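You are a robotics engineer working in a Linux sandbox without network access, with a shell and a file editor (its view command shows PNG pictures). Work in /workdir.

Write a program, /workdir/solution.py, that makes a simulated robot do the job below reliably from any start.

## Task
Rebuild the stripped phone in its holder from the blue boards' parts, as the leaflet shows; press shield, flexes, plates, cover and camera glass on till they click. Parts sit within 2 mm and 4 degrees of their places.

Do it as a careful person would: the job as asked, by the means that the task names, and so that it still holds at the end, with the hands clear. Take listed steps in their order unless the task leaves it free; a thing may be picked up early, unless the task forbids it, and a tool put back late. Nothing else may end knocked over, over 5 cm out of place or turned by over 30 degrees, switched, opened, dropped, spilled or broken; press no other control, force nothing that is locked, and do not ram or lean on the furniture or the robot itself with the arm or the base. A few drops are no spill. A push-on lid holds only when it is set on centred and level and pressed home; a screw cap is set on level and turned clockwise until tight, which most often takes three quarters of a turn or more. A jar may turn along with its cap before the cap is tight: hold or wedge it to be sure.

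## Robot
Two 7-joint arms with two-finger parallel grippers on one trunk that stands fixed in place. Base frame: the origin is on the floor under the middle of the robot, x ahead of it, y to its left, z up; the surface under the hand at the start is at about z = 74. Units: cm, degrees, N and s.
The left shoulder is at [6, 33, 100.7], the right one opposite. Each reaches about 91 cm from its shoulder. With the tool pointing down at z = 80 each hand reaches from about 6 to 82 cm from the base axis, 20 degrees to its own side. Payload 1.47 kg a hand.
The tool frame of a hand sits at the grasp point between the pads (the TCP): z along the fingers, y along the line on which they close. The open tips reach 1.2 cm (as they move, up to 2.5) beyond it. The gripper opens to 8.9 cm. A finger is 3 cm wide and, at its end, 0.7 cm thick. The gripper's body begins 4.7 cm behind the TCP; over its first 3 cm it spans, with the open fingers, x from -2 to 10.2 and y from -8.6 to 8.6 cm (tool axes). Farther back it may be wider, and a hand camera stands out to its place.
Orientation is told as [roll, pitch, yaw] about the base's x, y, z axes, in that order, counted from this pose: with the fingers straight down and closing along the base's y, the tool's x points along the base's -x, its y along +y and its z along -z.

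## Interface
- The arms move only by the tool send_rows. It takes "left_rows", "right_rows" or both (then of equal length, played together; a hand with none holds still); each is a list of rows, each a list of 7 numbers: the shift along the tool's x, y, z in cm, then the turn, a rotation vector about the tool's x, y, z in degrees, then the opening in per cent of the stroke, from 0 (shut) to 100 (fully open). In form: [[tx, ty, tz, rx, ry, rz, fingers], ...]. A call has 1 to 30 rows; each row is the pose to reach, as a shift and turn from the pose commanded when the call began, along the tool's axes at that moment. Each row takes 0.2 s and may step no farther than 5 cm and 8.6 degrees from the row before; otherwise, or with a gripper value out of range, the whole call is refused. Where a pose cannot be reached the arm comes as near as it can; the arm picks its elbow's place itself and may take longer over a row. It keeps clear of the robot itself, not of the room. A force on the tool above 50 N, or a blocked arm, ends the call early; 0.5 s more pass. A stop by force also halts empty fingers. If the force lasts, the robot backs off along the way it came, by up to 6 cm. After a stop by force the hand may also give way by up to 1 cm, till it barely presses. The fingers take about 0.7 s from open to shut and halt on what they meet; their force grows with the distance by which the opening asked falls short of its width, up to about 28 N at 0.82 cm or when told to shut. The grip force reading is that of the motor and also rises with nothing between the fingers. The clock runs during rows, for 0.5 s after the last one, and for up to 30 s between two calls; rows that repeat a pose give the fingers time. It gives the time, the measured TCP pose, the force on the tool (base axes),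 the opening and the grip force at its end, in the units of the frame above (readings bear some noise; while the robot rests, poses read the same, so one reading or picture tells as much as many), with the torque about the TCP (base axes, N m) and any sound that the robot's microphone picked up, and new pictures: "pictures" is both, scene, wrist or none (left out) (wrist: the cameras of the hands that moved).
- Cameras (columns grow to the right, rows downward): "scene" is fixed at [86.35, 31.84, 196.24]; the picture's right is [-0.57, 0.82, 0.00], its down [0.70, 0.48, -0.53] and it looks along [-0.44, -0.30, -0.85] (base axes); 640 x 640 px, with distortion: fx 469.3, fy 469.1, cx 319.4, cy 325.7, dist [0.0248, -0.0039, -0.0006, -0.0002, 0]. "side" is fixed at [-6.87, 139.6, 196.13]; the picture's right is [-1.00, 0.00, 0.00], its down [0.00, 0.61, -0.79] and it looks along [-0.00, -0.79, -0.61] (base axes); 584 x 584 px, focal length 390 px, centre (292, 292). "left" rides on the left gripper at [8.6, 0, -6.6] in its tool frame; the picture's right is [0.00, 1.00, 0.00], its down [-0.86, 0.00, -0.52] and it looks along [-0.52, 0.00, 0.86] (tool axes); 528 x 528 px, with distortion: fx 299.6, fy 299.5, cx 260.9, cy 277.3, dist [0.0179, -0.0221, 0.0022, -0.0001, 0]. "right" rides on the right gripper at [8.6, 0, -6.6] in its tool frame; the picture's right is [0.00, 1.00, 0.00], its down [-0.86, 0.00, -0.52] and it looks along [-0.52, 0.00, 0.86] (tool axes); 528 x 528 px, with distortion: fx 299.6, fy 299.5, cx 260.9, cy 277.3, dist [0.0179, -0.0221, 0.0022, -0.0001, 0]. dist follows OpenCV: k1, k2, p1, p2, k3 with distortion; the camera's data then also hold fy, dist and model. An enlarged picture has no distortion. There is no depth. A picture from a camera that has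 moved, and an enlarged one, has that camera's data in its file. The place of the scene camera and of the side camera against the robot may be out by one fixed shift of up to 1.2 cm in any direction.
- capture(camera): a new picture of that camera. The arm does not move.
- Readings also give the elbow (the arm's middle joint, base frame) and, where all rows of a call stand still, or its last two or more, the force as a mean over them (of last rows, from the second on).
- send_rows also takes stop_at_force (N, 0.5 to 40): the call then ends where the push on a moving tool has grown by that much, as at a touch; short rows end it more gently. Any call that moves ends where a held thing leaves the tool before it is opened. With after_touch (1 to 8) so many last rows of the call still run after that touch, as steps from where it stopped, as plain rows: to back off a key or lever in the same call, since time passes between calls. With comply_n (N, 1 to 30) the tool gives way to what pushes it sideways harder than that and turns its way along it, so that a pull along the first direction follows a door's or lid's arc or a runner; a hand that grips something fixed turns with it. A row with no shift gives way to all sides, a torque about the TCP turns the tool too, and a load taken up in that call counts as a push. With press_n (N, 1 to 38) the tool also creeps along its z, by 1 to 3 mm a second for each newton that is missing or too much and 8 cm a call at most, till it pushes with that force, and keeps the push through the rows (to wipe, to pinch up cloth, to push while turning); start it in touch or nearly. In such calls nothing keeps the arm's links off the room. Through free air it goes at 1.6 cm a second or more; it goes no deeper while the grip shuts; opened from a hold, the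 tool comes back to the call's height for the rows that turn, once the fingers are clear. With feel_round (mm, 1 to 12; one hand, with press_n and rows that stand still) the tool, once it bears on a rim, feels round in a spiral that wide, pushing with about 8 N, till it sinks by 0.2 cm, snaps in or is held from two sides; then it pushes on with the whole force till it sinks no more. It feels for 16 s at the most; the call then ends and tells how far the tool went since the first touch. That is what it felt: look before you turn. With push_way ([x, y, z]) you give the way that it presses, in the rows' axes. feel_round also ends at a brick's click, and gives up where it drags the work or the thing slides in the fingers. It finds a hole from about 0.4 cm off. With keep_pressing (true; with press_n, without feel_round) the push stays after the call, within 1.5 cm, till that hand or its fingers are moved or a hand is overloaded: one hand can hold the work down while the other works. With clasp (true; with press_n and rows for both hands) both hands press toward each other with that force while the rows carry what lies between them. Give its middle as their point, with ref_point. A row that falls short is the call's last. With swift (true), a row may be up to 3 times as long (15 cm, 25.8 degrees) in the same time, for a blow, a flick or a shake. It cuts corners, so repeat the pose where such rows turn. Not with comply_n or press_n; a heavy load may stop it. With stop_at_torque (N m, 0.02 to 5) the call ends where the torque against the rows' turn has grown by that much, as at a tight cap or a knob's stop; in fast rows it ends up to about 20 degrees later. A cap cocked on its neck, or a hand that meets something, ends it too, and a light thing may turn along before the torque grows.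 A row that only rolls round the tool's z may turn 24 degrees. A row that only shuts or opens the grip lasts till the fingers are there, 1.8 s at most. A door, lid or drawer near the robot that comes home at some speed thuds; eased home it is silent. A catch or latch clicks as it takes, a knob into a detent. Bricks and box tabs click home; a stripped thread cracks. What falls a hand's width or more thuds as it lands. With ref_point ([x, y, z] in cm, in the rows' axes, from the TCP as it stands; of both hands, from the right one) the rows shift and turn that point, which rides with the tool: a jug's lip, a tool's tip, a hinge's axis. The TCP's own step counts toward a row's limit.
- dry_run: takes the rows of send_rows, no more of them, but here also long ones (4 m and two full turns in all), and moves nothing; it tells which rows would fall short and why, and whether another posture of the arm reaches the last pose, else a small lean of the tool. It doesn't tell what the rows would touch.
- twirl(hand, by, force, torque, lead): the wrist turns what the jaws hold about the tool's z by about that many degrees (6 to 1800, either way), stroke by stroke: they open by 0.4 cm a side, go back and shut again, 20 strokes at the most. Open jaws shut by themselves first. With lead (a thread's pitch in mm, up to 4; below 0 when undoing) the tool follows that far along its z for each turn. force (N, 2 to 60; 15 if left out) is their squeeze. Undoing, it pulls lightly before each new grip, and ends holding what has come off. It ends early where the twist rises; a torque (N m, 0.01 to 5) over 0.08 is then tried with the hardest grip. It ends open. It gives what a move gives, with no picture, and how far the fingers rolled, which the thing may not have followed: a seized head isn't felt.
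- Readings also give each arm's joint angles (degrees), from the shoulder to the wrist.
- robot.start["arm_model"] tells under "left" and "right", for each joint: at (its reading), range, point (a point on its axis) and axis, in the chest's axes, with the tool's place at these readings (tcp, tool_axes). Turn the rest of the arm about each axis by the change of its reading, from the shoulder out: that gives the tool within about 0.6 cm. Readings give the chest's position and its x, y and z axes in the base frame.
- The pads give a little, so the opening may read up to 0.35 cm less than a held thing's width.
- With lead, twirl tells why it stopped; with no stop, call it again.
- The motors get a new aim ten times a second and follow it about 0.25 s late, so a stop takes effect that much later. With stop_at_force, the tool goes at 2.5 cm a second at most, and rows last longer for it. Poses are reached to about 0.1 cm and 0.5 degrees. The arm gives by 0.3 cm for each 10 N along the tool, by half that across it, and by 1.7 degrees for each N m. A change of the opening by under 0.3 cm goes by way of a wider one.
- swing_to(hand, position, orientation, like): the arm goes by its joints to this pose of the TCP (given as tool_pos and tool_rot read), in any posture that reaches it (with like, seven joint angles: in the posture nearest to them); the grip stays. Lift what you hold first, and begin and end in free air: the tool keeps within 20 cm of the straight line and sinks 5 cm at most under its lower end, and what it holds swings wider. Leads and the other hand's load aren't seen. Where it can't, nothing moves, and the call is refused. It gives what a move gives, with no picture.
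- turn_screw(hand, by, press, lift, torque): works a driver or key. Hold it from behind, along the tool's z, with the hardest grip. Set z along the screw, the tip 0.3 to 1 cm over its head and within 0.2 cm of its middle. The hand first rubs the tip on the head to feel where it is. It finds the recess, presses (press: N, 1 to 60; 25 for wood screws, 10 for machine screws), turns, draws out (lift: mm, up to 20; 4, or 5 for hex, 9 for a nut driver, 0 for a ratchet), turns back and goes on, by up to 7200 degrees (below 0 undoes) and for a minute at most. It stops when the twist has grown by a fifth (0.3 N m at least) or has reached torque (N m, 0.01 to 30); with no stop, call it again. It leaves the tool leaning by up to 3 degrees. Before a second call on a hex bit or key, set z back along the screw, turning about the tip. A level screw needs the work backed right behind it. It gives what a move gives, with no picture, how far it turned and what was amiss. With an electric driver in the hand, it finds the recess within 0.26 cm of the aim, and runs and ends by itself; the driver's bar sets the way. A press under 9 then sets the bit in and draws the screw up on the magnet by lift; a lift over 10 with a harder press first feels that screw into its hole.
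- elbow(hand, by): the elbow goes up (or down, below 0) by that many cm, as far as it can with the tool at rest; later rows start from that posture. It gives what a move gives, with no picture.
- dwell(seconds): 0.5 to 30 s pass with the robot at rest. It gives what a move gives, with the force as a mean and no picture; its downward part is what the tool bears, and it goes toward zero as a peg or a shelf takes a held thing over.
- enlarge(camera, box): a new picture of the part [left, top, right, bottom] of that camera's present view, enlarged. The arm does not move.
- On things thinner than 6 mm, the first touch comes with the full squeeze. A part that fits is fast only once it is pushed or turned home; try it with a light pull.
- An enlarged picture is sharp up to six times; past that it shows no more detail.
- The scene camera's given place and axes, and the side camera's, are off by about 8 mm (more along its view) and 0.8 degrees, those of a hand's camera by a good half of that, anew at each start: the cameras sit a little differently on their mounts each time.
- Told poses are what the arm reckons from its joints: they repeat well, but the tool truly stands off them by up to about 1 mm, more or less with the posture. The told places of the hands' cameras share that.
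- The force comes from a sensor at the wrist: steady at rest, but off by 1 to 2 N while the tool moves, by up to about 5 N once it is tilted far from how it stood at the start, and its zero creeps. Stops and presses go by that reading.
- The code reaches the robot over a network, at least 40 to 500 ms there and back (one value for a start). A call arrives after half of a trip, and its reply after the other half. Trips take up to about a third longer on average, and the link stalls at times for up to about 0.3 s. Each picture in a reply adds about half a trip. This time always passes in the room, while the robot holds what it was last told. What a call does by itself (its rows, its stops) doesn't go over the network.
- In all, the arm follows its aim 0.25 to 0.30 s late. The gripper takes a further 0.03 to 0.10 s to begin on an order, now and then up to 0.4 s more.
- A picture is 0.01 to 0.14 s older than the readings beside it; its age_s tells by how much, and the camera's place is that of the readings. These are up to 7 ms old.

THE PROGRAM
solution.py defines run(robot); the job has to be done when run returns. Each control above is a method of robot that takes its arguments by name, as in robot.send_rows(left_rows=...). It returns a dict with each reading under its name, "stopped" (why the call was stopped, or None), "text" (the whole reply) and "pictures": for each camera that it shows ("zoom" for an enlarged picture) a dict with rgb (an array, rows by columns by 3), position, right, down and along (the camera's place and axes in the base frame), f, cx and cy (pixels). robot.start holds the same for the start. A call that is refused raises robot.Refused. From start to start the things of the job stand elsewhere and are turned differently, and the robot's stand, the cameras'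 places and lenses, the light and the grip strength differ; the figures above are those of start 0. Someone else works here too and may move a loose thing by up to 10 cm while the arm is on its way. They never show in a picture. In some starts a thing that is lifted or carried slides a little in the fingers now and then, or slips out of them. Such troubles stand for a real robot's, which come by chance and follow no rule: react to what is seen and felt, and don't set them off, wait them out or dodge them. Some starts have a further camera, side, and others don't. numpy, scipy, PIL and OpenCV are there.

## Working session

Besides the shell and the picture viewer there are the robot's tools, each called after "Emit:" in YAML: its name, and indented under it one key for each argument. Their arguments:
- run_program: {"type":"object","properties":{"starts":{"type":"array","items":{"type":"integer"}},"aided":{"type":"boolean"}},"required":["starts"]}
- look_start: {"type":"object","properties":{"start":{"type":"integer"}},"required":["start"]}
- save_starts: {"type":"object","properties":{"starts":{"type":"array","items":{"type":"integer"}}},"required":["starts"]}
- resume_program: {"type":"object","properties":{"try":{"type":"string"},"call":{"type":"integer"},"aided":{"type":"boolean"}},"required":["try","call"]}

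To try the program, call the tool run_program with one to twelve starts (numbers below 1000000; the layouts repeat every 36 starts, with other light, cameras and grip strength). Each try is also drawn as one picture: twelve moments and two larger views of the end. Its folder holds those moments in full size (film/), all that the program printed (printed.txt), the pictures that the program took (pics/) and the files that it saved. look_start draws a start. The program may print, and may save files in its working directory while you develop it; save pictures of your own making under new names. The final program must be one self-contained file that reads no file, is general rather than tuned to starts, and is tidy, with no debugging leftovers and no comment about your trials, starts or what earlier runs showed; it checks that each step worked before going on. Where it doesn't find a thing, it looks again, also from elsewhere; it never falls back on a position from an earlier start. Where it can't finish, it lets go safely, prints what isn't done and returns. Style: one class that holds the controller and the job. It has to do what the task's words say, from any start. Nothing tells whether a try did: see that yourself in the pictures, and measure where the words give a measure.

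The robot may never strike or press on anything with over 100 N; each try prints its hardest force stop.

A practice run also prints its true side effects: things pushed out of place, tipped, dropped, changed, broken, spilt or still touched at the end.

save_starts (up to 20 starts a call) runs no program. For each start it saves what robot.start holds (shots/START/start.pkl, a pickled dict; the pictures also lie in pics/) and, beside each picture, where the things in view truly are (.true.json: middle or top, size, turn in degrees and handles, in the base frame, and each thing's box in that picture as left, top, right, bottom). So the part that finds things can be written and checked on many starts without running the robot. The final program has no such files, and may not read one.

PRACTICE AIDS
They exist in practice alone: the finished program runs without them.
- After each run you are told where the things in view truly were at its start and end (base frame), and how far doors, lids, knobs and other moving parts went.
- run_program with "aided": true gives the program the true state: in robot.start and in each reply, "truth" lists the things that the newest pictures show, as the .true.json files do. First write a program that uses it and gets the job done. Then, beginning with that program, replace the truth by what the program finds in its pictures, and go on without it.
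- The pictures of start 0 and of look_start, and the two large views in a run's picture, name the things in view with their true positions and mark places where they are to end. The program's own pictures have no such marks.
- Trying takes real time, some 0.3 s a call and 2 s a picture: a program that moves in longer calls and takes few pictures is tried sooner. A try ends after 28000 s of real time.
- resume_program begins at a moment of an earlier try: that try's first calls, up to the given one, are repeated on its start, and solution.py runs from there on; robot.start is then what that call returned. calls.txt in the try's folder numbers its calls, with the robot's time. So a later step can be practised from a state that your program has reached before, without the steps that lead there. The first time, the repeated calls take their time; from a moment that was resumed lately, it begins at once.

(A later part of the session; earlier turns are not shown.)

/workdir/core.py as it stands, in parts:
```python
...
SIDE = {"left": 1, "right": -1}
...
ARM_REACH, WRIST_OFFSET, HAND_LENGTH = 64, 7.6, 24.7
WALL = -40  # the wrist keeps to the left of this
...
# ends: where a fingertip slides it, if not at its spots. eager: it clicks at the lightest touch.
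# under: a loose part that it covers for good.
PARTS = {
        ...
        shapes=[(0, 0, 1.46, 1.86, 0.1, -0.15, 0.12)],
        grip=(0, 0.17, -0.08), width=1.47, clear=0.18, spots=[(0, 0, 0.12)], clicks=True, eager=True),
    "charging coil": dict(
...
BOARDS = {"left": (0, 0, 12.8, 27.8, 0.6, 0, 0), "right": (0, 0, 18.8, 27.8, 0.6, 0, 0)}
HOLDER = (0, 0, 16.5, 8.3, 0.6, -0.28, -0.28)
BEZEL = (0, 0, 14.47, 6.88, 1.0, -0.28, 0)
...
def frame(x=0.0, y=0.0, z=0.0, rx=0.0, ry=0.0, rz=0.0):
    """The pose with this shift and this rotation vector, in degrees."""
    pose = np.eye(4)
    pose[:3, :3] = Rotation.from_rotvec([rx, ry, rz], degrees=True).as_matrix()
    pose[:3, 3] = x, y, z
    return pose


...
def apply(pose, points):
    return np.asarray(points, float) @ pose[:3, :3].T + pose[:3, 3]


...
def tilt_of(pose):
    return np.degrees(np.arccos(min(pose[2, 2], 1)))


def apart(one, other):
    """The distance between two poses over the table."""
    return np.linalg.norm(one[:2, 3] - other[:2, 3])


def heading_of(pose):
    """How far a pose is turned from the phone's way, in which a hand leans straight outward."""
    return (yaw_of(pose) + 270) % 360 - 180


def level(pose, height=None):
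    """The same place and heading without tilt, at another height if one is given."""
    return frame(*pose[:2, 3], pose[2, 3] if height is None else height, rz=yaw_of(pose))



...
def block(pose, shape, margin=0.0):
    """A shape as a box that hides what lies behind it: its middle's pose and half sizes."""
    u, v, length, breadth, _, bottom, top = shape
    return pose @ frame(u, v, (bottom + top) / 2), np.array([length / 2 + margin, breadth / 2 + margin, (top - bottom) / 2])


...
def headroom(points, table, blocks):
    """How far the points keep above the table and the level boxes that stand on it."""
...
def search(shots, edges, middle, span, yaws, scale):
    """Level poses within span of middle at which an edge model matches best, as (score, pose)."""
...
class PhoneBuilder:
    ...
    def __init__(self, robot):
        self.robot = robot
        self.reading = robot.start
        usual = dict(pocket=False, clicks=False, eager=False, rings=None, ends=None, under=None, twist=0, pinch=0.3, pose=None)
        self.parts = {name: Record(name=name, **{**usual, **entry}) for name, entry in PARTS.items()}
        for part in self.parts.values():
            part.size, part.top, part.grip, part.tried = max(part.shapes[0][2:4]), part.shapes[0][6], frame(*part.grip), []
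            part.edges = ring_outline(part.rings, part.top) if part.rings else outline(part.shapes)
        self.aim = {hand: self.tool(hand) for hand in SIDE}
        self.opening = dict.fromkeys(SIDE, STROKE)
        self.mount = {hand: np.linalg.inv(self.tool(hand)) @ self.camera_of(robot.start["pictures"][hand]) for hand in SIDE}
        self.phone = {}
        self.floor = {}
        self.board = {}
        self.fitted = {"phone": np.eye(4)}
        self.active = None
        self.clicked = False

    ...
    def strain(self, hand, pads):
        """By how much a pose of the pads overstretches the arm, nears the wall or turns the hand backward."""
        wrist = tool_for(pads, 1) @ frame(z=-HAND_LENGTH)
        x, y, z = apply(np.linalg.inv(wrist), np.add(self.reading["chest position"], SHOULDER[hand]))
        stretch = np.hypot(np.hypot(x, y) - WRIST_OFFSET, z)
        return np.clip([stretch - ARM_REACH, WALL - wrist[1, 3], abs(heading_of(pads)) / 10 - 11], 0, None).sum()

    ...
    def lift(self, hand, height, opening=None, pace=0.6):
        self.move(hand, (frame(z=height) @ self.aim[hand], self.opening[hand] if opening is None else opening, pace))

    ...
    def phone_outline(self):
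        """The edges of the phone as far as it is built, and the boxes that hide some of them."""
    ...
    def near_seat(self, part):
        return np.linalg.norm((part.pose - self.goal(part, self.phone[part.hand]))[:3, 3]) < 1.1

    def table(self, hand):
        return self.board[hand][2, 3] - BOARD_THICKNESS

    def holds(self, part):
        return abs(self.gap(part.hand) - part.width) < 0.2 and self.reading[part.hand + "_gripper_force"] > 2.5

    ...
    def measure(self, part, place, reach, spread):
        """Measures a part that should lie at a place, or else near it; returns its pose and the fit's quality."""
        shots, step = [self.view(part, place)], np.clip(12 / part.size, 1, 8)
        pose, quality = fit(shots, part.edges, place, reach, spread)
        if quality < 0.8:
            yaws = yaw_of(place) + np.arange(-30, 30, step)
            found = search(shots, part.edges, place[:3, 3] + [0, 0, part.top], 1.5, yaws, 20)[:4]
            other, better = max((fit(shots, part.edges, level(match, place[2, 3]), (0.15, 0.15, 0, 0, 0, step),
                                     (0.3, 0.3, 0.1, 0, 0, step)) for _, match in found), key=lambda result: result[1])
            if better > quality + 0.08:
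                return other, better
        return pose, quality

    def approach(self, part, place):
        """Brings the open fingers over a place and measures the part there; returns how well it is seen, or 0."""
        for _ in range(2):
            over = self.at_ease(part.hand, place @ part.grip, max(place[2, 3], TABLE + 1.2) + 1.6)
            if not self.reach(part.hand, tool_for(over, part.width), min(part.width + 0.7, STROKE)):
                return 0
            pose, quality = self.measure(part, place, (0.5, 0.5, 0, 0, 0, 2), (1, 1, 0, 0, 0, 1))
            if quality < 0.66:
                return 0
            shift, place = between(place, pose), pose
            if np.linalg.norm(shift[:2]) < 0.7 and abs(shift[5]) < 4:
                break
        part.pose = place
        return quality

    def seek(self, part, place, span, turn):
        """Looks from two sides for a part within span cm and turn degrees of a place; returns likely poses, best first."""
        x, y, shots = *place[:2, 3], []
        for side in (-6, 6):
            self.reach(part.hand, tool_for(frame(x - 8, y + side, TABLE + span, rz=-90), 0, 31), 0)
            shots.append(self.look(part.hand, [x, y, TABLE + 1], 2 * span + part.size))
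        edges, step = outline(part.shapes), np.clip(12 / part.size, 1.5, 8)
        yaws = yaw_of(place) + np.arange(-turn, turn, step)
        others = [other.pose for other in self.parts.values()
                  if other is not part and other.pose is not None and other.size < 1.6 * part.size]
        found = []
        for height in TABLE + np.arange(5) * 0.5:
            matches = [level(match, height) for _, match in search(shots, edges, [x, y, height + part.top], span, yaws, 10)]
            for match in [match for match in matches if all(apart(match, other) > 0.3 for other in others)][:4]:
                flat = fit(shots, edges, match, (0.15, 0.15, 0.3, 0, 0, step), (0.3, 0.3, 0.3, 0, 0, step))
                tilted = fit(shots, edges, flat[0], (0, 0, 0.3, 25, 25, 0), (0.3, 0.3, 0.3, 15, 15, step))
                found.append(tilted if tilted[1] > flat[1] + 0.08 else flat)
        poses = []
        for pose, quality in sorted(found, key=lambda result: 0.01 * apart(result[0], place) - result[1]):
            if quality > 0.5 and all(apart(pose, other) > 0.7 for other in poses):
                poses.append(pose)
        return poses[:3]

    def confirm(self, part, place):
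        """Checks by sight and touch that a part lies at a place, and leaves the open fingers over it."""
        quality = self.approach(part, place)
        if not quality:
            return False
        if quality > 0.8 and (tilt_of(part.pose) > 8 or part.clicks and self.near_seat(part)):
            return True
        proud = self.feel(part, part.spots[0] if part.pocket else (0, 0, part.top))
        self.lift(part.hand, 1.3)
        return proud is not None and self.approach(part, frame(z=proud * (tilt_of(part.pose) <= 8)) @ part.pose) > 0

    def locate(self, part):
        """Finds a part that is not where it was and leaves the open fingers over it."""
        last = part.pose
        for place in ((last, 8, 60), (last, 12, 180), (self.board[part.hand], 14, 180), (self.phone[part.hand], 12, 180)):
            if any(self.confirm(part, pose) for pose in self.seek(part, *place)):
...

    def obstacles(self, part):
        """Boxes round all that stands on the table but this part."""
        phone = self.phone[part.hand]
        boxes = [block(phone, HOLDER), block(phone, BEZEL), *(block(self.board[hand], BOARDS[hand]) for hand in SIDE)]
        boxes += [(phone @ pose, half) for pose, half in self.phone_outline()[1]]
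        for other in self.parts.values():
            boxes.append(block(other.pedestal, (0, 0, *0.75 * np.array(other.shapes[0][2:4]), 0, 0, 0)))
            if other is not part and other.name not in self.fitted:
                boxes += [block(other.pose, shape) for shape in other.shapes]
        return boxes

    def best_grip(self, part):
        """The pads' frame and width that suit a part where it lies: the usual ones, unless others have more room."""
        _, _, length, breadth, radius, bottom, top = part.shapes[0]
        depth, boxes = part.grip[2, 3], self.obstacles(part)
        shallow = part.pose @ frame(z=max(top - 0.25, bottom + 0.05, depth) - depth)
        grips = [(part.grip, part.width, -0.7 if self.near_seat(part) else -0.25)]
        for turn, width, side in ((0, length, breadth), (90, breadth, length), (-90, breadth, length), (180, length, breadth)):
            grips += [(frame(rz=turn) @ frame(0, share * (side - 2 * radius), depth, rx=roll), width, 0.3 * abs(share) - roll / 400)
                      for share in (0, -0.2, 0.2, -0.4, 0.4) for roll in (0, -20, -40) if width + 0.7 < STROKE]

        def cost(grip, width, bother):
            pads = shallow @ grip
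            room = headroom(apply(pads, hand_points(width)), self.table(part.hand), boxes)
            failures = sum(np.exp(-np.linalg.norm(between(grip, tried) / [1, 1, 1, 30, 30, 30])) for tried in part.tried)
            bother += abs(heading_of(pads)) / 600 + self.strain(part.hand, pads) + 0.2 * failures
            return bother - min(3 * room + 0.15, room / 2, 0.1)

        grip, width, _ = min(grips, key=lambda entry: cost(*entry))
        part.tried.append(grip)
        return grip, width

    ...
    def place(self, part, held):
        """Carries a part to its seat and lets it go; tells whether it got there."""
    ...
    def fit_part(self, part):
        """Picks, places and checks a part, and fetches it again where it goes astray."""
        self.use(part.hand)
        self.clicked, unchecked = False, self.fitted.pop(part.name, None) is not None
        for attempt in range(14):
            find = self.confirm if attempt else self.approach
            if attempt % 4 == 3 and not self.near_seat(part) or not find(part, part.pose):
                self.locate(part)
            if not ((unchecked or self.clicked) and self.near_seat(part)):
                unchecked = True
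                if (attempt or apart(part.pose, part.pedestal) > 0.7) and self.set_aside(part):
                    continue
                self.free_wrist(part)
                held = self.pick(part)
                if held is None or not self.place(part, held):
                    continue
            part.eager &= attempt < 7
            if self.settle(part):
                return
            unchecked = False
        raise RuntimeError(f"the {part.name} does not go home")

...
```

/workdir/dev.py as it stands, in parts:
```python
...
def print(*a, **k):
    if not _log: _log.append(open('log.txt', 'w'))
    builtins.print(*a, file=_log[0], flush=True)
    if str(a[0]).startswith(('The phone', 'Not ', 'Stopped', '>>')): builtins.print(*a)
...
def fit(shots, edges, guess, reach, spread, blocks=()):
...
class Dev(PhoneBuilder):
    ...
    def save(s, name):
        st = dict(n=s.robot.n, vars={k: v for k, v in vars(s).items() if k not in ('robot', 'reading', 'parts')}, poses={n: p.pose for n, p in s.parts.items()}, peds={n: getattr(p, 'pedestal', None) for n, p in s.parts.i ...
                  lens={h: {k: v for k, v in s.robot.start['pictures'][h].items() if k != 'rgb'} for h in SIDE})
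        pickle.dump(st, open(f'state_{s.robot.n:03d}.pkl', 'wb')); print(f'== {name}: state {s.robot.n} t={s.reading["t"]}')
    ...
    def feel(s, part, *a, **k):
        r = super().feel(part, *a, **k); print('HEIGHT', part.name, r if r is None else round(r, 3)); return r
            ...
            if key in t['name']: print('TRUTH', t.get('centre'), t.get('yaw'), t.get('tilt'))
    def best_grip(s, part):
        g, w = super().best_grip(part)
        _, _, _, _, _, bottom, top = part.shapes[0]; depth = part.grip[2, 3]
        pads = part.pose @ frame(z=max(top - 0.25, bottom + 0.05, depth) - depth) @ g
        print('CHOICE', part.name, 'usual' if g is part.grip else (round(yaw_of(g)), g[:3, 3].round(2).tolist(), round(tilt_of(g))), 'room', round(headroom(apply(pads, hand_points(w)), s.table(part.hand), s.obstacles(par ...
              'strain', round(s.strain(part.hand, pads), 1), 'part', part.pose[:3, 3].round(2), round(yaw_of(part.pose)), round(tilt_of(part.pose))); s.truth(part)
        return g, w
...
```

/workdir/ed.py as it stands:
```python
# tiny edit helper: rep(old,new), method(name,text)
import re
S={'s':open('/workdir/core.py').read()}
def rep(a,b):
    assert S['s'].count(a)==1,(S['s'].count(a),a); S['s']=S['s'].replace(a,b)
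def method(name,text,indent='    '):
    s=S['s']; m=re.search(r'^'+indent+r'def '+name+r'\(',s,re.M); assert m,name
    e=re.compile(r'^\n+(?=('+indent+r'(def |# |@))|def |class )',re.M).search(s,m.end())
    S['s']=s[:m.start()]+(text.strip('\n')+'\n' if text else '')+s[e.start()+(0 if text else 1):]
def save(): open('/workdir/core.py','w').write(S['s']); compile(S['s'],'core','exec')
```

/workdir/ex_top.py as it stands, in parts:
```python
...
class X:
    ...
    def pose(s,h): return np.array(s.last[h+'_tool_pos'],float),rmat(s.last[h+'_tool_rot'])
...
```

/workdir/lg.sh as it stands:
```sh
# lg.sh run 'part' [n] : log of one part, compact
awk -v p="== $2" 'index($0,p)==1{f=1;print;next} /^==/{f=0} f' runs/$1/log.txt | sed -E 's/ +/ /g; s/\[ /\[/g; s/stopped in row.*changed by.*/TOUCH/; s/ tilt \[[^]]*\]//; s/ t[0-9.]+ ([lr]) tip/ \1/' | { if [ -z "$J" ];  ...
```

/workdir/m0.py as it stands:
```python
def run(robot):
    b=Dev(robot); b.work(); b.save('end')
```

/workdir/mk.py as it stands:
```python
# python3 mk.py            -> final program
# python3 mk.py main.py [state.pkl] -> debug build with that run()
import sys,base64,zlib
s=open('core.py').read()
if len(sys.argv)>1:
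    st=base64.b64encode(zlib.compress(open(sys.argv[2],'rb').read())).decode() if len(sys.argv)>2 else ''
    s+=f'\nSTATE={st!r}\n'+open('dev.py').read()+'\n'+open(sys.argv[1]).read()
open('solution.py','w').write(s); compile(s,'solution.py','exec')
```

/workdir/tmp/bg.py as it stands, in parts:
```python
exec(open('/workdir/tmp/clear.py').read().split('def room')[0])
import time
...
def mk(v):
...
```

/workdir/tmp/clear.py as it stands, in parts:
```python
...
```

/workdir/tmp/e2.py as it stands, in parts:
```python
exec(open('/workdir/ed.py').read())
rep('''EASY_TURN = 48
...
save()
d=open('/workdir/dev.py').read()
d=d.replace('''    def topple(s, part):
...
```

```bash
cd /workdir; J=1 W=200 ./lg.sh 029_start2 'dock board' | awk '/^DROP/{f=1} f' | head -40 | cut -c1-250; echo; ./lg.sh 029_start2 'battery:' | awk '/^DROP/{f=1} f' | grep -v "^ fit" | head -30 | cut -c1-170
```

```text
DROP dock board 0.94 [74.519 3.221 77.109]
TRUTH [71.9, -1.3, 74.2] -61.0 0
#124 r [70.116 -0.974 76.851] yaw -90.1 gap 2.97 0.1N F [0.5, 0.1, 0.0] E [19 -9 113] J [68 58 -41 99 33 -1 19] 
#125 r [70.121 -0.949 76.849] yaw -90.1 gap 2.97 0.1N F [0.4, 0.1, 0.3] E [19 -9 113] J [68 58 -42 99 33 0 19] 
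 fit f025_dock_board q=0.27 d=[-0.614 0.523 0. 0. 0. -0.258] at [70.644 -0.315 75.274] -90.28
 fit f026_dock_board q=0.60 d=[0.03 0.178 -0.152 0. 0. 7.879] at [71.75 -1.406 75.122] -65.18
 fit f027_dock_board q=0.51 d=[-0.032 0.031 -0.017 0. 0. 0.591] at [71.434 -0.737 75.257] -62.04
 fit f028_dock_board q=0.53 d=[-0.125 -0.037 0.004 0. 0. 1.117] at [71.281 0.215 75.277] -61.51
 fit f029_dock_board q=0.14 d=[-0. 0.018 -0.001 0. 0. -0.236] at [69.788 -0.474 75.273] -73.30
#127 r [70.101 -0.924 85.059] yaw -90.1 gap 2.97 0.1N F [0.3, 0.1, 0.0] E [17 -11 117] J [73 50 -49 101 30 7 19] 
#128 r [62.116 -6.933 84.073] yaw -90.2 gap 2.97 0.0N F [-0.1, 0.0, -0.2] E [18 -22 126] J [50 23 -25 117 -20 15 47] 
#129 r [62.114 -6.959 82.009] yaw -90.1 gap 0.0 18.1N F [-0.5, -0.3, -0.3] E [19 -21 125] J [50 26 -26 118 -20 12 48] 
#130 r [62.084 -6.959 82.009] yaw -90.1 gap 0.0 18.7N F [0.2, 0.3, -0.5] E [19 -21 125] J [50 26 -26 118 -20 12 48] 
#132 r [62.089 -6.959 84.959] yaw -90.1 gap 0.0 18.7N F [0.1, 0.1, 0.0] E [18 -22 126] J [50 22 -25 117 -20 16 47] 
#133 r [62.139 4.993 84.149] yaw -90.2 gap 0.0 18.4N F [0.3, 0.0, 0.1] E [19 -17 122] J [58 34 -24 99 -16 26 53] 
#134 r [62.174 5.021 81.979] yaw -90.1 gap 0.0 19.1N F [0.4, 0.1, 0.0] E [19 -16 121] J [58 37 -24 100 -16 23 54] 
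#135 r [62.154 5.031 81.989] yaw -90.1 gap 0.0 18.5N F [0.1, 0.1, 0.3] E [19 -16 121] J [58 37 -24 100 -16 23 54] 
SEEK dock board [70.121 -0.929 75.274] (8, 60) [([71.91, -1.42, 73.98], -61, 0), ([76.3, 3.2, 75.51], -88, 0), ([77.02, 2.71, 74.18], -85, 0)]
TRUTH [71.9, -1.3, 74.2] -61.0 0
#137 r [62.134 5.061 85.039] yaw -90.1 gap 0.0 18.8N F [0.4, 0.2, -0.3] E [19 -17 123] J [58 34 -24 99 -16 26 53] 
#138 r [71.814 -1.429 84.215] yaw -61.1 gap 0.0 18.6N F [0.1, 0.2, 0.5] E [28 -28 120] J [9 40 13 98 -53 -2 40] 
#139 r [71.946 -1.469 76.889] yaw -60.9 gap 3.0 0.1N F [0.3, -0.1, 0.8] E [30 -24 116] J [22 49 -6 95 -52 -14 47] 
#140 r [71.896 -1.449 76.849] yaw -60.9 gap 3.0 0.1N F [0.2, 0.0, 0.3] E [30 -24 116] J [22 48 -6 95 -52 -13 47] 
 fit f030_dock_board q=0.94 d=[-0.007 -0.015 0. 0. 0. -0.459] at [71.892 -1.417 73.982] -61.55
#142 r [72.284 -2.118 75.507] yaw -61.4 gap 0.0 18.9N F [0.7, 0.1, 0.2] E [30 -23 115] J [24 51 -8 94 -50 -15 47] 
#143 r [72.254 -2.118 75.477] yaw -61.4 gap 0.0 19.3N F [0.6, 0.0, 0.1] E [30 -23 115] J [24 51 -8 94 -50 -15 47] 
#144 r [72.284 -2.118 74.457] yaw -61.4 gap 0.0 17.5N F [0.7, -0.2, 1.0] E [30 -23 115] J [25 52 -10 94 -49 -16 47] TOUCH
HEIGHT dock board 0.025
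#145 r [72.24 -2.13 75.776] yaw -61.4 gap 0.0 18.9N F [0.0, 0.1, 0.5] E [30 -24 115] J [23 50 -8 94 -50 -15 46] 
#146 r [71.865 -1.347 76.858] yaw -61.4 gap 3.0 0.0N F [0.2, -0.1, 0.1] E [29 -23 116] J [23 48 -7 95 -50 -13 46] 
#147 r [71.915 -1.407 76.868] yaw -61.4 gap 3.0 0.1N F [0.2, 0.0, 0.0] E [30 -24 116] J [23 48 -6 95 -50 -13 46] 
 fit f031_dock_board q=0.97 d=[-0.08 0.015 0. 0. 0. -0.01 ] at [71.868 -1.339 74.007] -61.56
CHOICE dock board (-90, [0.0, 0.0, -0.07], 40) room 0.08 strain 1.5 part [71.87 -1.34 74.01] -62 0
TRUTH [71.9, -1.3, 74.2] -61.0 0
#149 r [71.915 -1.477 85.018] yaw -61.4 gap 3.0 0.1N F [0.9, 0.4, -0.1] E [28 -29 120] J [9 39 13 99 -51 -1 39] 
REFUSED swing_to it found no way there; nothing moved
#150 r [71.698 -1.426 85.035] yaw -144.9 gap 2.27 0.0N F [-0.2, -0.4, -0.1] E [32 -20 106] J [26 69 6 25 -13 83 84] right hand out of reach, approached as far as the arm can: row 13 (row 13: the arm i
#151 r [71.834 -1.28 84.13 ] yaw -61.6 gap 2.27 0.2N F [0.2, 0.3, 0.3] E [28 -27 120] J [14 39 8 100 -42 -4 32] 
#152 r [71.817 -1.34 76.819] yaw -61.6 gap 3.0 0.0N F [0.0, -0.2, 0.2] E [29 -23 116] J [23 48 -5 98 -39 -14 35] 
#153 r [71.837 -1.36 76.859] yaw -61.6 gap 3.0 0.1N F [0.1, 0.0, 0.0] E [29 -23 116] J [23 48 -5 98 -39 -14 35] 

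DROP battery 0.43 [72.817 4.944 77.676]
TRUTH [69.5, -3.1, 74.4] -90.0 4
#3923 r [70.227 -0.607 77.022] yaw -88.6 gap 6.75 0.2N F [0.9, 1.4, 0.5] 
#3924 r [70.247 -0.61 77.062] yaw -88.6 gap 6.75 0.1N F [1.0, 1.4, 0.6] 
#3926 r [70.297 -0.61 84.922] yaw -88.5 gap 6.75 0.1N F [0.6, 1.1, 0.6] 
#3927 r [62.302 -6.603 84.603] yaw -90.1 gap 6.75 0.0N F [0.5, 0.8, 0.4] 
#3928 r [62.559 -6.57 82.009] yaw -90.0 gap 0.0 15.8N F [0.8, 1.1, 0.4] 
#3929 r [62.539 -6.57 82.019] yaw -90.0 gap 0.0 16.3N F [0.8, 1.3, 0.2] 
#3931 r [62.544 -6.57 84.989] yaw -90.0 gap 0.0 16.0N F [0.8, 1.3, 0.8] 
#3932 r [62.634 5.426 84.129] yaw -90.2 gap 0.0 15.9N F [0.9, 1.0, 0.4] 
#3933 r [62.609 5.38 82.039] yaw -90.1 gap 0.0 15.9N F [0.8, 1.4, 0.7] 
#3934 r [62.579 5.4 82.029] yaw -90.0 gap 0.0 15.8N F [0.6, 1.1, 0.5] 
SEEK battery [70.6 -0.582 75.274] (8, 60) [([69.5, -3.14, 74.15], -90, 0), ([73.95, 7.24, 75.78], -91, 8)]
TRUTH [69.5, -3.1, 74.4] -90.0 4
#3936 r [62.609 5.4 84.939] yaw -90.0 gap 0.0 16.2N F [0.5, 0.8, 0.5] 
#3937 r [69.568 -3.171 84.205] yaw -89.8 gap 0.0 16.0N F [1.1, 1.7, 0.0] 
#3938 r [69.157 -3.082 76.877] yaw -89.9 gap 6.72 0.1N F [0.6, 1.1, 0.4] 
#3939 r [69.197 -3.122 76.887] yaw -89.9 gap 6.72 0.1N F [0.8, 1.2, 0.1] 
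#3941 r [69.558 -3.122 75.465] yaw -89.9 gap 0.0 18.8N F [1.0, 1.7, 0.2] 
#3942 r [69.528 -3.112 75.475] yaw -89.9 gap 0.0 18.5N F [0.9, 1.5, 0.1] 
#3943 r [69.468 -3.102 74.615] yaw -89.9 gap 0.0 17.0N F [1.0, 1.7, 1.0] TOUCH
HEIGHT battery 0.19
#3944 r [69.448 -3.172 75.865] yaw -89.9 gap 0.0 19.1N F [1.0, 1.6, 0.2] 
#3945 r [69.18 -3.168 76.888] yaw -89.5 gap 6.72 0.0N F [0.7, 1.5, 0.3] 
#3946 r [69.19 -3.178 76.898] yaw -89.5 gap 6.72 0.1N F [0.5, 1.4, 0.2] 
CHOICE battery (90, [0.0, 0.0, 0.15], 0) room 0.22 strain 0.0 part [69.49 -3.14 73.99] -90 0
TRUTH [69.5, -3.1, 74.4] -90.0 4
#3948 r [69.186 -3.15 85.038] yaw -89.5 gap 6.72 0.0N F [0.8, 1.4, 0.2] 
#3949 r [69.461 -3.429 84.617] yaw 0.4 gap 6.72 0.1N F [1.3, 1.0, 0.1] 
#3950 r [69.446 -3.277 77.001] yaw 0.4 gap 5.32 0.0N F [0.6, 0.6, 0.0] 
```

```bash
cd /workdir; grep -h -B6 -A2 "was blocked" runs/029_*/log.txt | sed -E 's/ +/ /g' | cut -c1-250; ./lg.sh 029_start14 'chip shield' | awk '/^DROP/{f=1} f' | grep -v "^#" | awk '/^SEEK/{k++} k>=1' | cut -c1-200 | grep -v -E "q=0\.[0-5]" | head -60
```

```text
 fit f1558_battery q=0.85 d=[-0.001 0.019 -0.005 -0.02 -0.03 0.073] at [74.523 8.437 75.613] -89.98
 fit f1559_battery q=0.51 d=[-0.053 0.27 0.064 0. 0. -1.56 ] at [74.443 7.69 75.679] -91.55
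 fit f1560_battery q=0.64 d=[ 0.062 -0.035 0.244 0. 0. 1.457] at [74.338 7.775 75.859] -88.53
 fit f1561_battery q=0.42 d=[-0.025 0.082 0.153 0. 0. 0.434] at [74.405 6.159 75.768] -91.55
RESULT battery [-0.138 0.164 1.457]
SLIDE battery
#4086 t4721.7 r tip [74.025 8.349 79.366] yaw -86.6 tilt [1.3 3. ] gap 0.0 16.4N F [1.2, 0.9, -0.5] E [ 27 -16 113] J [ 43 56 -16 75 -44 14 77] stopped in row 1 (right hand): the arm was blocked; the commanded pose is n
#4087 t4723.5 r tip [73.938 8.763 85.22 ] yaw -86.3 tilt [1.6 3.2] gap 0.0 16.2N F [1.1, 1.4, 0.4] E [ 26 -17 116] J [ 42 49 -13 76 -42 18 71] 
#4088 t4725.6 r tip [74.297 5.821 84.215] yaw -88.4 tilt [-0.1 0.1] gap 0.0 16.5N F [1.1, 1.5, 0.6] E [ 25 -15 116] J [ 48 50 -22 79 -28 18 62] 
SEEK chip shield [67.47 18.659 75.294] (8, 60) [([68.16, 15.14, 76.11], -92, 23), ([72.16, 24.42, 75.42], -93, 5), ([72.35, 12.9, 73.6], -91, 0)]
TRUTH [68.1, 15.2, 76.2] -92.0 34
 fit f067_chip_shield q=0.89 d=[0.041 -0.024 0. 0. -0. -1.343] at [68.132 15.101 76.12 ] -93.68
CHOICE chip shield usual room 0.01 strain 0.0 part [68.13 15.1 76.12] -94 23
TRUTH [68.1, 15.2, 76.2] -92.0 34
 fit f068_chip_shield q=0.77 d=[0.268 0.023 0. 0. -0. 2.883] at [68.139 14.853 76.223] -90.58
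 fit f069_chip_shield q=1.00 d=[-0.08 -0.003 0.24 0. 0. 0.691] at [68.131 15.231 76.36 ] -90.74
 fit f070_chip_shield q=0.67 d=[0.032 -0.016 -0.114 0. 0. 0.528] at [69.116 14.569 76.007] -90.90
 fit f072_chip_shield q=0.72 d=[0.027 -0.104 0. 0. 0. 1.337] at [67.828 13.677 76.121] -90.09
GRIP chip shield None
 fit f073_chip_shield q=0.81 d=[-0.331 0.008 0. 0. 0. -0.558] at [68.144 15.562 76.36 ] -91.29
HEIGHT chip shield None
SEEK chip shield [68.144 15.562 76.36 ] (8, 60) [([68.19, 15.69, 75.81], -91, 18), ([68.57, 13.06, 75.9], -91, 0), ([72.14, 13.13, 73.93], -90, 0)]
TRUTH [68.2, 15.7, 75.8] -90.0 20
 fit f074_chip_shield q=1.00 d=[0.028 -0.016 -0. -0. 0. -0.504] at [68.17 15.667 75.822] -91.05
CHOICE chip shield usual room -0.03 strain 0.0 part [68.17 15.67 75.82] -91 18
TRUTH [68.2, 15.7, 75.8] -90.0 20
 fit f075_chip_shield q=1.00 d=[0.032 -0.006 0. -0. 0. 0.498] at [68.164 15.637 75.831] -90.52
GRIP chip shield None
SEEK chip shield [68.164 15.637 75.831] (8, 60) [([68.53, 13.02, 75.8], -90, 0), ([72.27, 11.72, 73.27], -92, 6), ([68.13, 15.81, 76.04], -89, 0)]
TRUTH [68.2, 15.7, 75.8] -90.0 20
 fit f076_chip_shield q=0.83 d=[0.004 -0.026 0. 0. 0. 0.232] at [68.507 13.015 75.803] -90.10
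 fit f077_chip_shield q=0.96 d=[0.002 0.002 -0.041 0.019 0.006 -0.023] at [69.477 8.526 75.636] -89.99
 fit f078_chip_shield q=0.86 d=[-0.168 -0.195 0.002 0. 0. 0.026] at [68.495 13.005 76.034] -89.79
RESULT chip shield [-0.168 -0.195 0.026]
 fit f079_chip_shield q=0.83 d=[-0.006 0.005 0. 0. 0. -0.043] at [68.5 13.011 75.95 ] -89.83
CHOICE chip shield (-90, [0.0, 0.0, -0.08], 0) room -0.03 strain 0.0 part [68.5 13.01 75.95] -90 0
TRUTH [68.2, 15.7, 75.8] -90.0 20
 fit f080_chip_shield q=0.81 d=[0.016 0.286 0. 0. 0. -0.153] at [68.786 12.996 75.95 ] -89.98
GRIP chip shield None
 fit f081_chip_shield q=0.86 d=[-0.013 -0.203 0. 0. 0. -0.036] at [68.583 13.009 75.95 ] -90.02
 fit f082_chip_shield q=0.94 d=[-0.007 0.027 -0.016 0.014 -0.005 0.029] at [69.501 8.536 75.66 ] -89.94
 fit f083_chip_shield q=0.86 d=[-0.169 -0.122 0.003 -0. 0. -0.157] at [68.588 13.015 76.058] -89.92
RESULT chip shield [-0.169 -0.122 -0.157]
 fit f084_chip_shield q=0.83 d=[0.003 -0.017 0. 0. 0. 0.091] at [68.571 13.012 75.961] -89.83
CHOICE chip shield (90, [0.0, 0.0, -0.08], 20) room -0.02 strain 0.0 part [68.57 13.01 75.96] -90 0
TRUTH [68.2, 15.8, 75.8] -90.0 20
 fit f085_chip_shield q=0.83 d=[-0.033 -0.009 0. 0. 0. -0.718] at [68.562 13.045 75.961] -90.54
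GRIP chip shield None
 fit f086_chip_shield q=0.83 d=[0.043 -0. 0. 0. 0. 0.404] at [68.561 13.002 75.961] -90.14
 fit f087_chip_shield q=0.94 d=[0.019 0.004 -0.012 0.014 0.003 -0.029] at [69.479 8.509 75.665] -90.00
 fit f088_chip_shield q=0.86 d=[-0.167 -0.139 0.003 -0. 0. -0.188] at [68.553 12.987 76.062] -90.01
RESULT chip shield [-0.167 -0.139 -0.188]
SLIDE chip shield
HEIGHT chip shield -0.128
 fit f089_chip_shield q=0.90 d=[0.003 -0.005 -0.025 0.011 0.004 -0.029] at [69.469 8.525 75.652] -90.00
 fit f090_chip_shield q=0.86 d=[-0.121 -0.088 0.003 -0. 0. -0.308] at [68.595 12.958 76.05 ] -90.13
RESULT chip shield [-0.121 -0.088 -0.308]
HEIGHT chip shield -0.112
SLIDE chip shield
HEIGHT chip shield -0.102
 fit f091_chip_shield q=0.91 d=[0.003 0.003 -0.037 0.017 0.02 0.017] at [69.478 8.525 75.639] -89.95
 fit f092_chip_shield q=0.86 d=[-0.145 -0.161 0.003 0. -0. -0.01 ] at [68.526 12.981 76.038] -89.78
RESULT chip shield [-0.145 -0.161 -0.01 ]
SLIDE chip shield
HEIGHT chip shield -0.088
 fit f093_chip_shield q=0.91 d=[0.009 0.028 -0.047 0.008 0.019 0.05 ] at [69.503 8.519 75.63 ] -89.92
 fit f094_chip_shield q=0.86 d=[-0.086 -0.089 0.003 0. -0. -0.193] at [68.621 12.916 76.029] -89.93
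RESULT chip shield [-0.086 -0.089 -0.193]
HEIGHT chip shield -0.093
```

```bash
cd /workdir; grep -n "stopped in" runs/029_start30/log.txt | grep -v -E "changed by|left the tool" | cut -c1-40; n=$(grep -n "stopped in" runs/029_start30/log.txt | grep -v -E "changed by|left the tool" | head -1 | cut -d: -f1); [ -n "$n" ] && sed -n "$((n-8)),$((n+3))p" runs/029_start30/log.txt | sed -E 's/ +/ /g' | cut -c1-260; grep -n -i -E "force" runs/029_start30/calls.txt | grep -v stop_at_force | head -5; grep -h -B14 "was blocked" runs/029_start2/log.txt | grep '^#' | sed -E 's/ +/ /g' | cut -c1-200; grep -h -B2 -A1 "meet the other" runs/029_*/log.txt | sed -E 's/ +/ /g' | cut -c1-220
```

```text
1835:#1263 t1873.8 r tip [71.257  9.335 
#1258 t1863.8 r tip [71.651 8.876 77.022] yaw -34.8 tilt [-0.1 0.1] gap 8.57 0.1N F [-0.6, 0.0, -0.1] E [ 27 -15 112] J [ 44 58 -18 73 84 26 -87] 
#1259 t1864.9 r tip [71.625 8.847 76.952] yaw -34.9 tilt [ 0. -0.] gap 8.57 0.2N F [-0.5, 0.0, -0.1] E [ 27 -16 112] J [ 42 58 -16 73 82 24 -87] 
 fit f588_long_flex q=0.68 d=[0.428 0.421 0. 0. 0. 0.388] at [71.321 9.426 73.677] 90.30
 fit f589_long_flex q=0.73 d=[ 0. 0.051 -0.322 0. 0. -0.409] at [70.44 10.397 73.355] 90.08
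 fit f590_long_flex q=0.73 d=[-0.036 -0.037 0.207 0. 0. -0.251] at [71.328 10.362 73.884] 90.24
 fit f591_long_flex q=0.61 d=[-0.043 0.021 0.007 0. 0. -0.255] at [72.519 7.805 73.684] 88.70
#1261 t1867.2 r tip [71.567 8.876 84.992] yaw -35.0 tilt [ 0. -0.1] gap 8.57 0.1N F [-0.5, -0.4, -0.2] E [ 25 -16 116] J [ 45 50 -20 77 73 28 -77] 
#1262 t1871.5 r tip [70.652 9.789 84.923] yaw -117.7 tilt [-0.2 0.1] gap 8.5 0.3N F [-0.3, 0.1, -0.5] E [ 24 -11 108] J [ 56 67 -31 47 -18 57 82] 
#1263 t1873.8 r tip [71.257 9.335 75.645] yaw -117.7 tilt [-0.1 -0.2] gap 0.0 0.2N F [-0.3, -0.1, 0.0] E [ 25 -10 104] J [ 55 75 -31 46 -18 52 87] stopped in row 3 (right hand): the force on the tool passed its limit at 50
#1264 t1875.0 r tip [71.255 9.331 75.645] yaw -117.8 tilt [-0.1 -0.3] gap 0.0 0.1N F [-0.9, -0.2, 0.6] E [ 25 -10 104] J [ 55 75 -31 45 -18 52 87] stopped in row 2 (right hand): the force on the tool changed by as much as 
HEIGHT long flex 1.868
#1265 t1876.4 r tip [71.307 9.294 76.955] yaw -117.8 tilt [-0.1 -0.2] gap 0.0 0.1N F [-0.4, 0.4, -0.3] E [ 25 -10 105] J [ 56 74 -31 46 -18 53 86] 
#4077 t4714.2 r tip [73.935 7.633 77.039] yaw -90.0 tilt [-0.1 -0.1] gap 5.99 8.3N F [1.2, 1.3, 1.2] E [ 27 -15 111] J [ 44 60 -16 71 -43 20 77] 
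#4078 t4715.1 r tip [73.9 7.633 77.018] yaw -90.0 tilt [-0.2 -0.1] gap 5.99 8.6N F [1.1, 1.3, 1.1] E [ 27 -15 111] J [ 44 60 -16 71 -43 20 77] 
#4081 t4716.9 r tip [74.043 7.794 76.512] yaw -90.1 tilt [0.3 0.4] gap 5.99 9.2N F [0.4, 0.9, 7.8] E [ 27 -15 111] J [ 44 61 -17 70 -44 19 78] 
#4082 t4717.7 r tip [74.018 7.775 76.531] yaw -90.2 tilt [0.2 0.1] gap 5.99 8.8N F [0.6, 0.9, 4.6] E [ 27 -15 111] J [ 44 61 -17 70 -43 19 78] 
#4083 t4719.7 r tip [73.577 7.643 77.762] yaw -90.0 tilt [0. 0.1] gap 7.95 0.1N F [0.9, 1.2, 0.5] E [ 27 -15 111] J [ 44 59 -16 71 -43 19 77] 
#4086 t4721.7 r tip [74.025 8.349 79.366] yaw -86.6 tilt [1.3 3. ] gap 0.0 16.4N F [1.2, 0.9, -0.5] E [ 27 -16 113] J [ 43 56 -16 75 -44 14 77] stopped in row 1 (right hand): the arm was blocked; the 
HEIGHT long flex None
#930 t1213.3 r tip [71.742 8.036 77.376] yaw -90.1 tilt [ 0. -0.1] gap 0.0 21.1N F [1.3, 0.9, -0.7] E [ 24 -13 113] J [ 53 57 -27 79 -32 15 74] 
#931 t1215.0 r tip [68.963 8.51 78.05 ] yaw -121.9 tilt [ 0.2 -0. ] gap 8.6 0.0N F [1.0, 0.7, -1.2] E [ 24 -10 107] J [ 58 70 -31 53 -20 53 92] right hand out of reach, approached as far as the arm can: row 5 (row 5: the
#932 t1216.2 r tip [69.002 8.368 84.92 ] yaw -121.9 tilt [ 0.2 -0.1] gap 8.6 0.0N F [1.1, 0.6, -2.3] E [ 23 -10 110] J [ 59 63 -31 54 -20 58 88] 
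#933 t1217.4 r tip [68.717 8.556 84.98 ] yaw -125.4 tilt [ 0.2 -0. ] gap 8.6 0.0N F [0.8, 1.1, -1.8] E [ 24 -11 109] J [ 55 65 -24 47 -26 64 91] 
#934 t1218.7 r tip [68.687 8.526 79.92 ] yaw -125.4 tilt [ 0.2 -0. ] gap 8.6 0.0N F [0.7, 0.8, -2.3] E [ 24 -10 107] J [ 55 69 -24 48 -26 61 94] right hand out of reach, approached as far as the arm can: row 3 (row 3: th
#935 t1220.8 r tip [71.882 7.259 77.2 ] yaw -90.6 tilt [-0.2 0.2] gap 8.6 0.1N F [1.1, 1.2, -0.6] E [ 26 -14 112] J [ 49 58 -22 77 -38 16 78] 
```

```bash
cd /workdir; cat > tmp/qs.py <<'E'
import glob,re,sys,collections,numpy as np
Q=collections.defaultdict(list); A=collections.defaultdict(list)
for r in glob.glob('runs/'+sys.argv[1]):
    if r.endswith('64'): continue
    for sec in open(r+'/log.txt').read().split('\n== ')[1:]:
        name=sec.split(':')[0]; L=sec.split('\n'); qs=[]; first=True
        for l in L:
            m=re.search(r'fit f\S+ q=(\S+)',l)
            if m: qs.append(float(m[1]))
            elif l.startswith('GRIP') and first and qs: A[name].append(qs[-1]); first=False
            elif l.startswith('RESULT'): Q[name].append(max(qs[1:]))
            if l.startswith('#') and 'DRY' not in l and not first: qs=[]
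for n in Q: print(n.ljust(15),'seat',np.percentile(Q[n],[0,10,50]).round(2),'board',np.percentile(A[n],[0,10,50]).round(2))
E
python3 tmp/qs.py '02[68]_*'
```

```text
main board      seat [0.85 0.87 0.98] board [0.92 0.95 0.99]
dock board      seat [0.84 0.87 0.94] board [0.89 0.95 0.97]
front camera    seat [1. 1. 1.] board [1. 1. 1.]
ear speaker     seat [0.8  0.89 0.92] board [0.91 1.   1.  ]
wide camera     seat [0.98 1.   1.  ] board [1. 1. 1.]
main camera     seat [0.88 0.94 1.  ] board [0.98 1.   1.  ]
coin motor      seat [0.88 0.95 1.  ] board [0.97 1.   1.  ]
headphone jack  seat [0.81 0.81 0.92] board [0.86 0.86 0.98]
speaker box     seat [0.91 0.96 1.  ] board [0.99 0.99 1.  ]
battery         seat [0.82 0.83 0.92] board [0.87 0.92 0.95]
chip shield     seat [1. 1. 1.] board [1. 1. 1.]
charging coil   seat [0.93 0.97 1.  ] board [0.88 0.92 1.  ]
battery flex    seat [0.98 1.   1.  ] board [1. 1. 1.]
long flex       seat [0.83 0.9  0.98] board [1. 1. 1.]
dock plate      seat [0.76 0.81 0.85] board [0.89 0.9  0.91]
board plate     seat [0.93 0.94 0.96] board [0.99 0.99 0.99]
back cover      seat [0.93 0.96 1.  ] board [0.18 0.27 0.91]
camera glass    seat [0.85 0.87 0.9 ] board [0.84 0.85 0.9 ]
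```

```bash
cd /workdir; cat > tmp/e3.py <<'E'
exec(open('/workdir/ed.py').read())
rep('''        """By how much a pose of the pads overstretches the arm, nears the wall or turns the hand backward."""''','''        """By how much a pose of the pads overstretches the arm or nears the wall."""''')
rep("return np.clip([stretch - ARM_REACH, WALL - wrist[1, 3], abs(heading_of(pads)) / 10 - 11], 0, None).sum()","return max(stretch - ARM_REACH, WALL - wrist[1, 3], 0)")
rep('''            other, better = max((fit(shots, part.edges, level(match, place[2, 3]), (0.15, 0.15, 0, 0, 0, step),''','''            tilt = np.linalg.inv(level(place, 0)) @ place
            other, better = max((fit(shots, part.edges, level(match, 0) @ tilt, (0.15, 0.15, 0, 0, 0, step),''')
rep('''    def holds(self, part):''','''    def obstacles(self, part):
        """Boxes round all that stands on the table but this part."""
        phone = self.phone[part.hand]
        boxes = [block(phone, HOLDER), block(phone, BEZEL), *(block(self.board[hand], BOARDS[hand]) for hand in SIDE)]
        boxes += [(phone @ pose, half) for pose, half in self.phone_outline()[1]]
        for other in self.parts.values():
            boxes.append(block(other.pedestal, (0, 0, *0.75 * np.array(other.shapes[0][2:4]), 0, 0, 0)))
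            if other is not part and other.name not in self.fitted:
                boxes += [block(other.pose, shape) for shape in other.shapes]
        return boxes

    def buried(self, part, pose):
        """Whether a pose puts a part inside what is known to stand there."""
        return headroom(apply(pose, [[0, 0, part.top]]), self.table(part.hand), self.obstacles(part)) < -0.3

    def holds(self, part):''')
s=S['s']; i=s.rindex('    def obstacles(self, part):'); j=s.index('    def best_grip'); S['s']=s[:i]+s[j:]
rep('''            if quality < 0.66:
                return 0''','''            if quality < 0.66 or self.buried(part, pose):
                return 0''')
rep("if quality > 0.5 and all(apart(pose, other) > 0.7 for other in poses):","if quality > 0.5 and all(apart(pose, other) > 0.7 for other in poses) and not self.buried(part, pose):")
method('confirm','''
    def confirm(self, part, place):
        """Checks by sight and touch that a part lies at a place, and leaves the open fingers over it."""
        quality = self.approach(part, place)
        if not quality or tilt_of(part.pose) > 8 or part.clicks and self.near_seat(part):
            return quality > part.sure
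        proud = self.feel(part, part.spots[0] if part.pocket else (0, 0, part.top))
        self.lift(part.hand, 1.3)
        if proud is None:
            return False
        height = part.pose[2, 3] + proud
        seen = self.approach(part, frame(z=proud) @ part.pose) > 0
        part.pose = frame(z=height - part.pose[2, 3]) @ part.pose
        return seen
''')
rep("twist=0, pinch=0.3, pose=None)","twist=0, pinch=0.3, sure=0.75)")
rep("spots=[(0, 0, 0.12)], clicks=True, eager=True),","spots=[(0, 0, 0.12)], clicks=True, eager=True, sure=0.88),")
rep("# under: a loose part that it covers for good.","# under: a loose part that it covers for good. sure: the fit's quality that tells it from its empty seat.")
rep('''        others = [other.pose for other in self.parts.values()
                  if other is not part and other.pose is not None and other.size < 1.6 * part.size]''','''        others = [other.pose for other in self.parts.values() if other is not part and other.size < 1.6 * part.size]''')
rep("grips = [(part.grip, part.width, -0.7 if self.near_seat(part) else -0.25)]","grips = [(part.grip, part.width, -0.2 * (tilt_of(part.pose) < 6) - 0.5 * self.near_seat(part))]")
rep("bother += abs(heading_of(pads)) / 600 + self.strain(part.hand, pads) + 0.2 * failures","bother += abs(heading_of(pads)) / 600 + abs(pads[2, 0]) + 2 * self.strain(part.hand, pads) + 0.2 * failures")
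rep("for attempt in range(14):","for attempt in range(12):")
save()
d=open('/workdir/dev.py').read()
d=d.replace("poses={n: p.pose for n, p in s.parts.items()},","poses={n: getattr(p, 'pose', None) for n, p in s.parts.items()},")
open('/workdir/dev.py','w').write(d)
E
python3 tmp/e3.py; python3 tmp/bg.py | tail -19 | cut -c1-110; python3 mk.py m0.py
```

```text
30 main board ('usual', 0.85, 0.85, 0.0) ('usual', 0.07, 0.07, 0.0)
30 dock board ('usual', 0.85, 0.85, 0.0) ('usual', -0.12, -0.12, 0.0)
30 front camera ('usual', 1.05, 1.05, 0.0) ('usual', 0.06, 0.06, 0.0)
30 ear speaker ('usual', 1.0, 1.0, 0.0) ('usual', 0.02, 0.02, 0.0)
30 wide camera ('usual', 1.15, 1.15, 0.0) ('usual', 0.38, 0.38, 0.0)
30 main camera ('usual', 1.15, 1.15, 0.0) ('usual', -0.22, -0.22, 0.0)
30 coin motor ('usual', 0.95, 0.95, 0.0) ('usual', 0.2, 0.2, 0.0)
30 headphone jack ('usual', 1.06, 1.06, 0.0) ('usual', -0.09, -0.09, 0.0)
30 speaker box ('usual', 1.05, 1.05, 0.0) ('usual', 0.08, 0.08, 0.0)
30 battery ('usual', 1.0, 1.0, 0.0) ('usual', 0.09, 0.09, 0.0)
30 chip shield ('usual', 0.72, 0.72, 0.0) ('usual', -0.18, -0.18, 0.0)
30 charging coil ('usual', 0.85, 0.85, 0.0) ('usual', 0.06, 0.06, 0.0)
30 battery flex ('usual', 0.85, 0.85, 0.0) ('usual', 0.01, 0.01, 0.0)
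30 long flex ('usual', 0.85, 0.85, 0.0) ('usual', 0.33, 0.33, 0.0)
30 dock plate ('usual', 0.85, 0.85, 0.0) ('usual', 0.18, 0.18, 0.0)
30 board plate ('usual', 0.85, 0.85, 0.0) ('usual', 0.23, 0.23, 0.0)
30 back cover ('usual', 1.43, 1.43, 0.0) ('usual', 0.11, 0.11, 0.1)
30 camera glass ('usual', 0.98, 0.98, 0.0) ('usual', 0.07, 0.07, 0.0)
2.393772840499878
```

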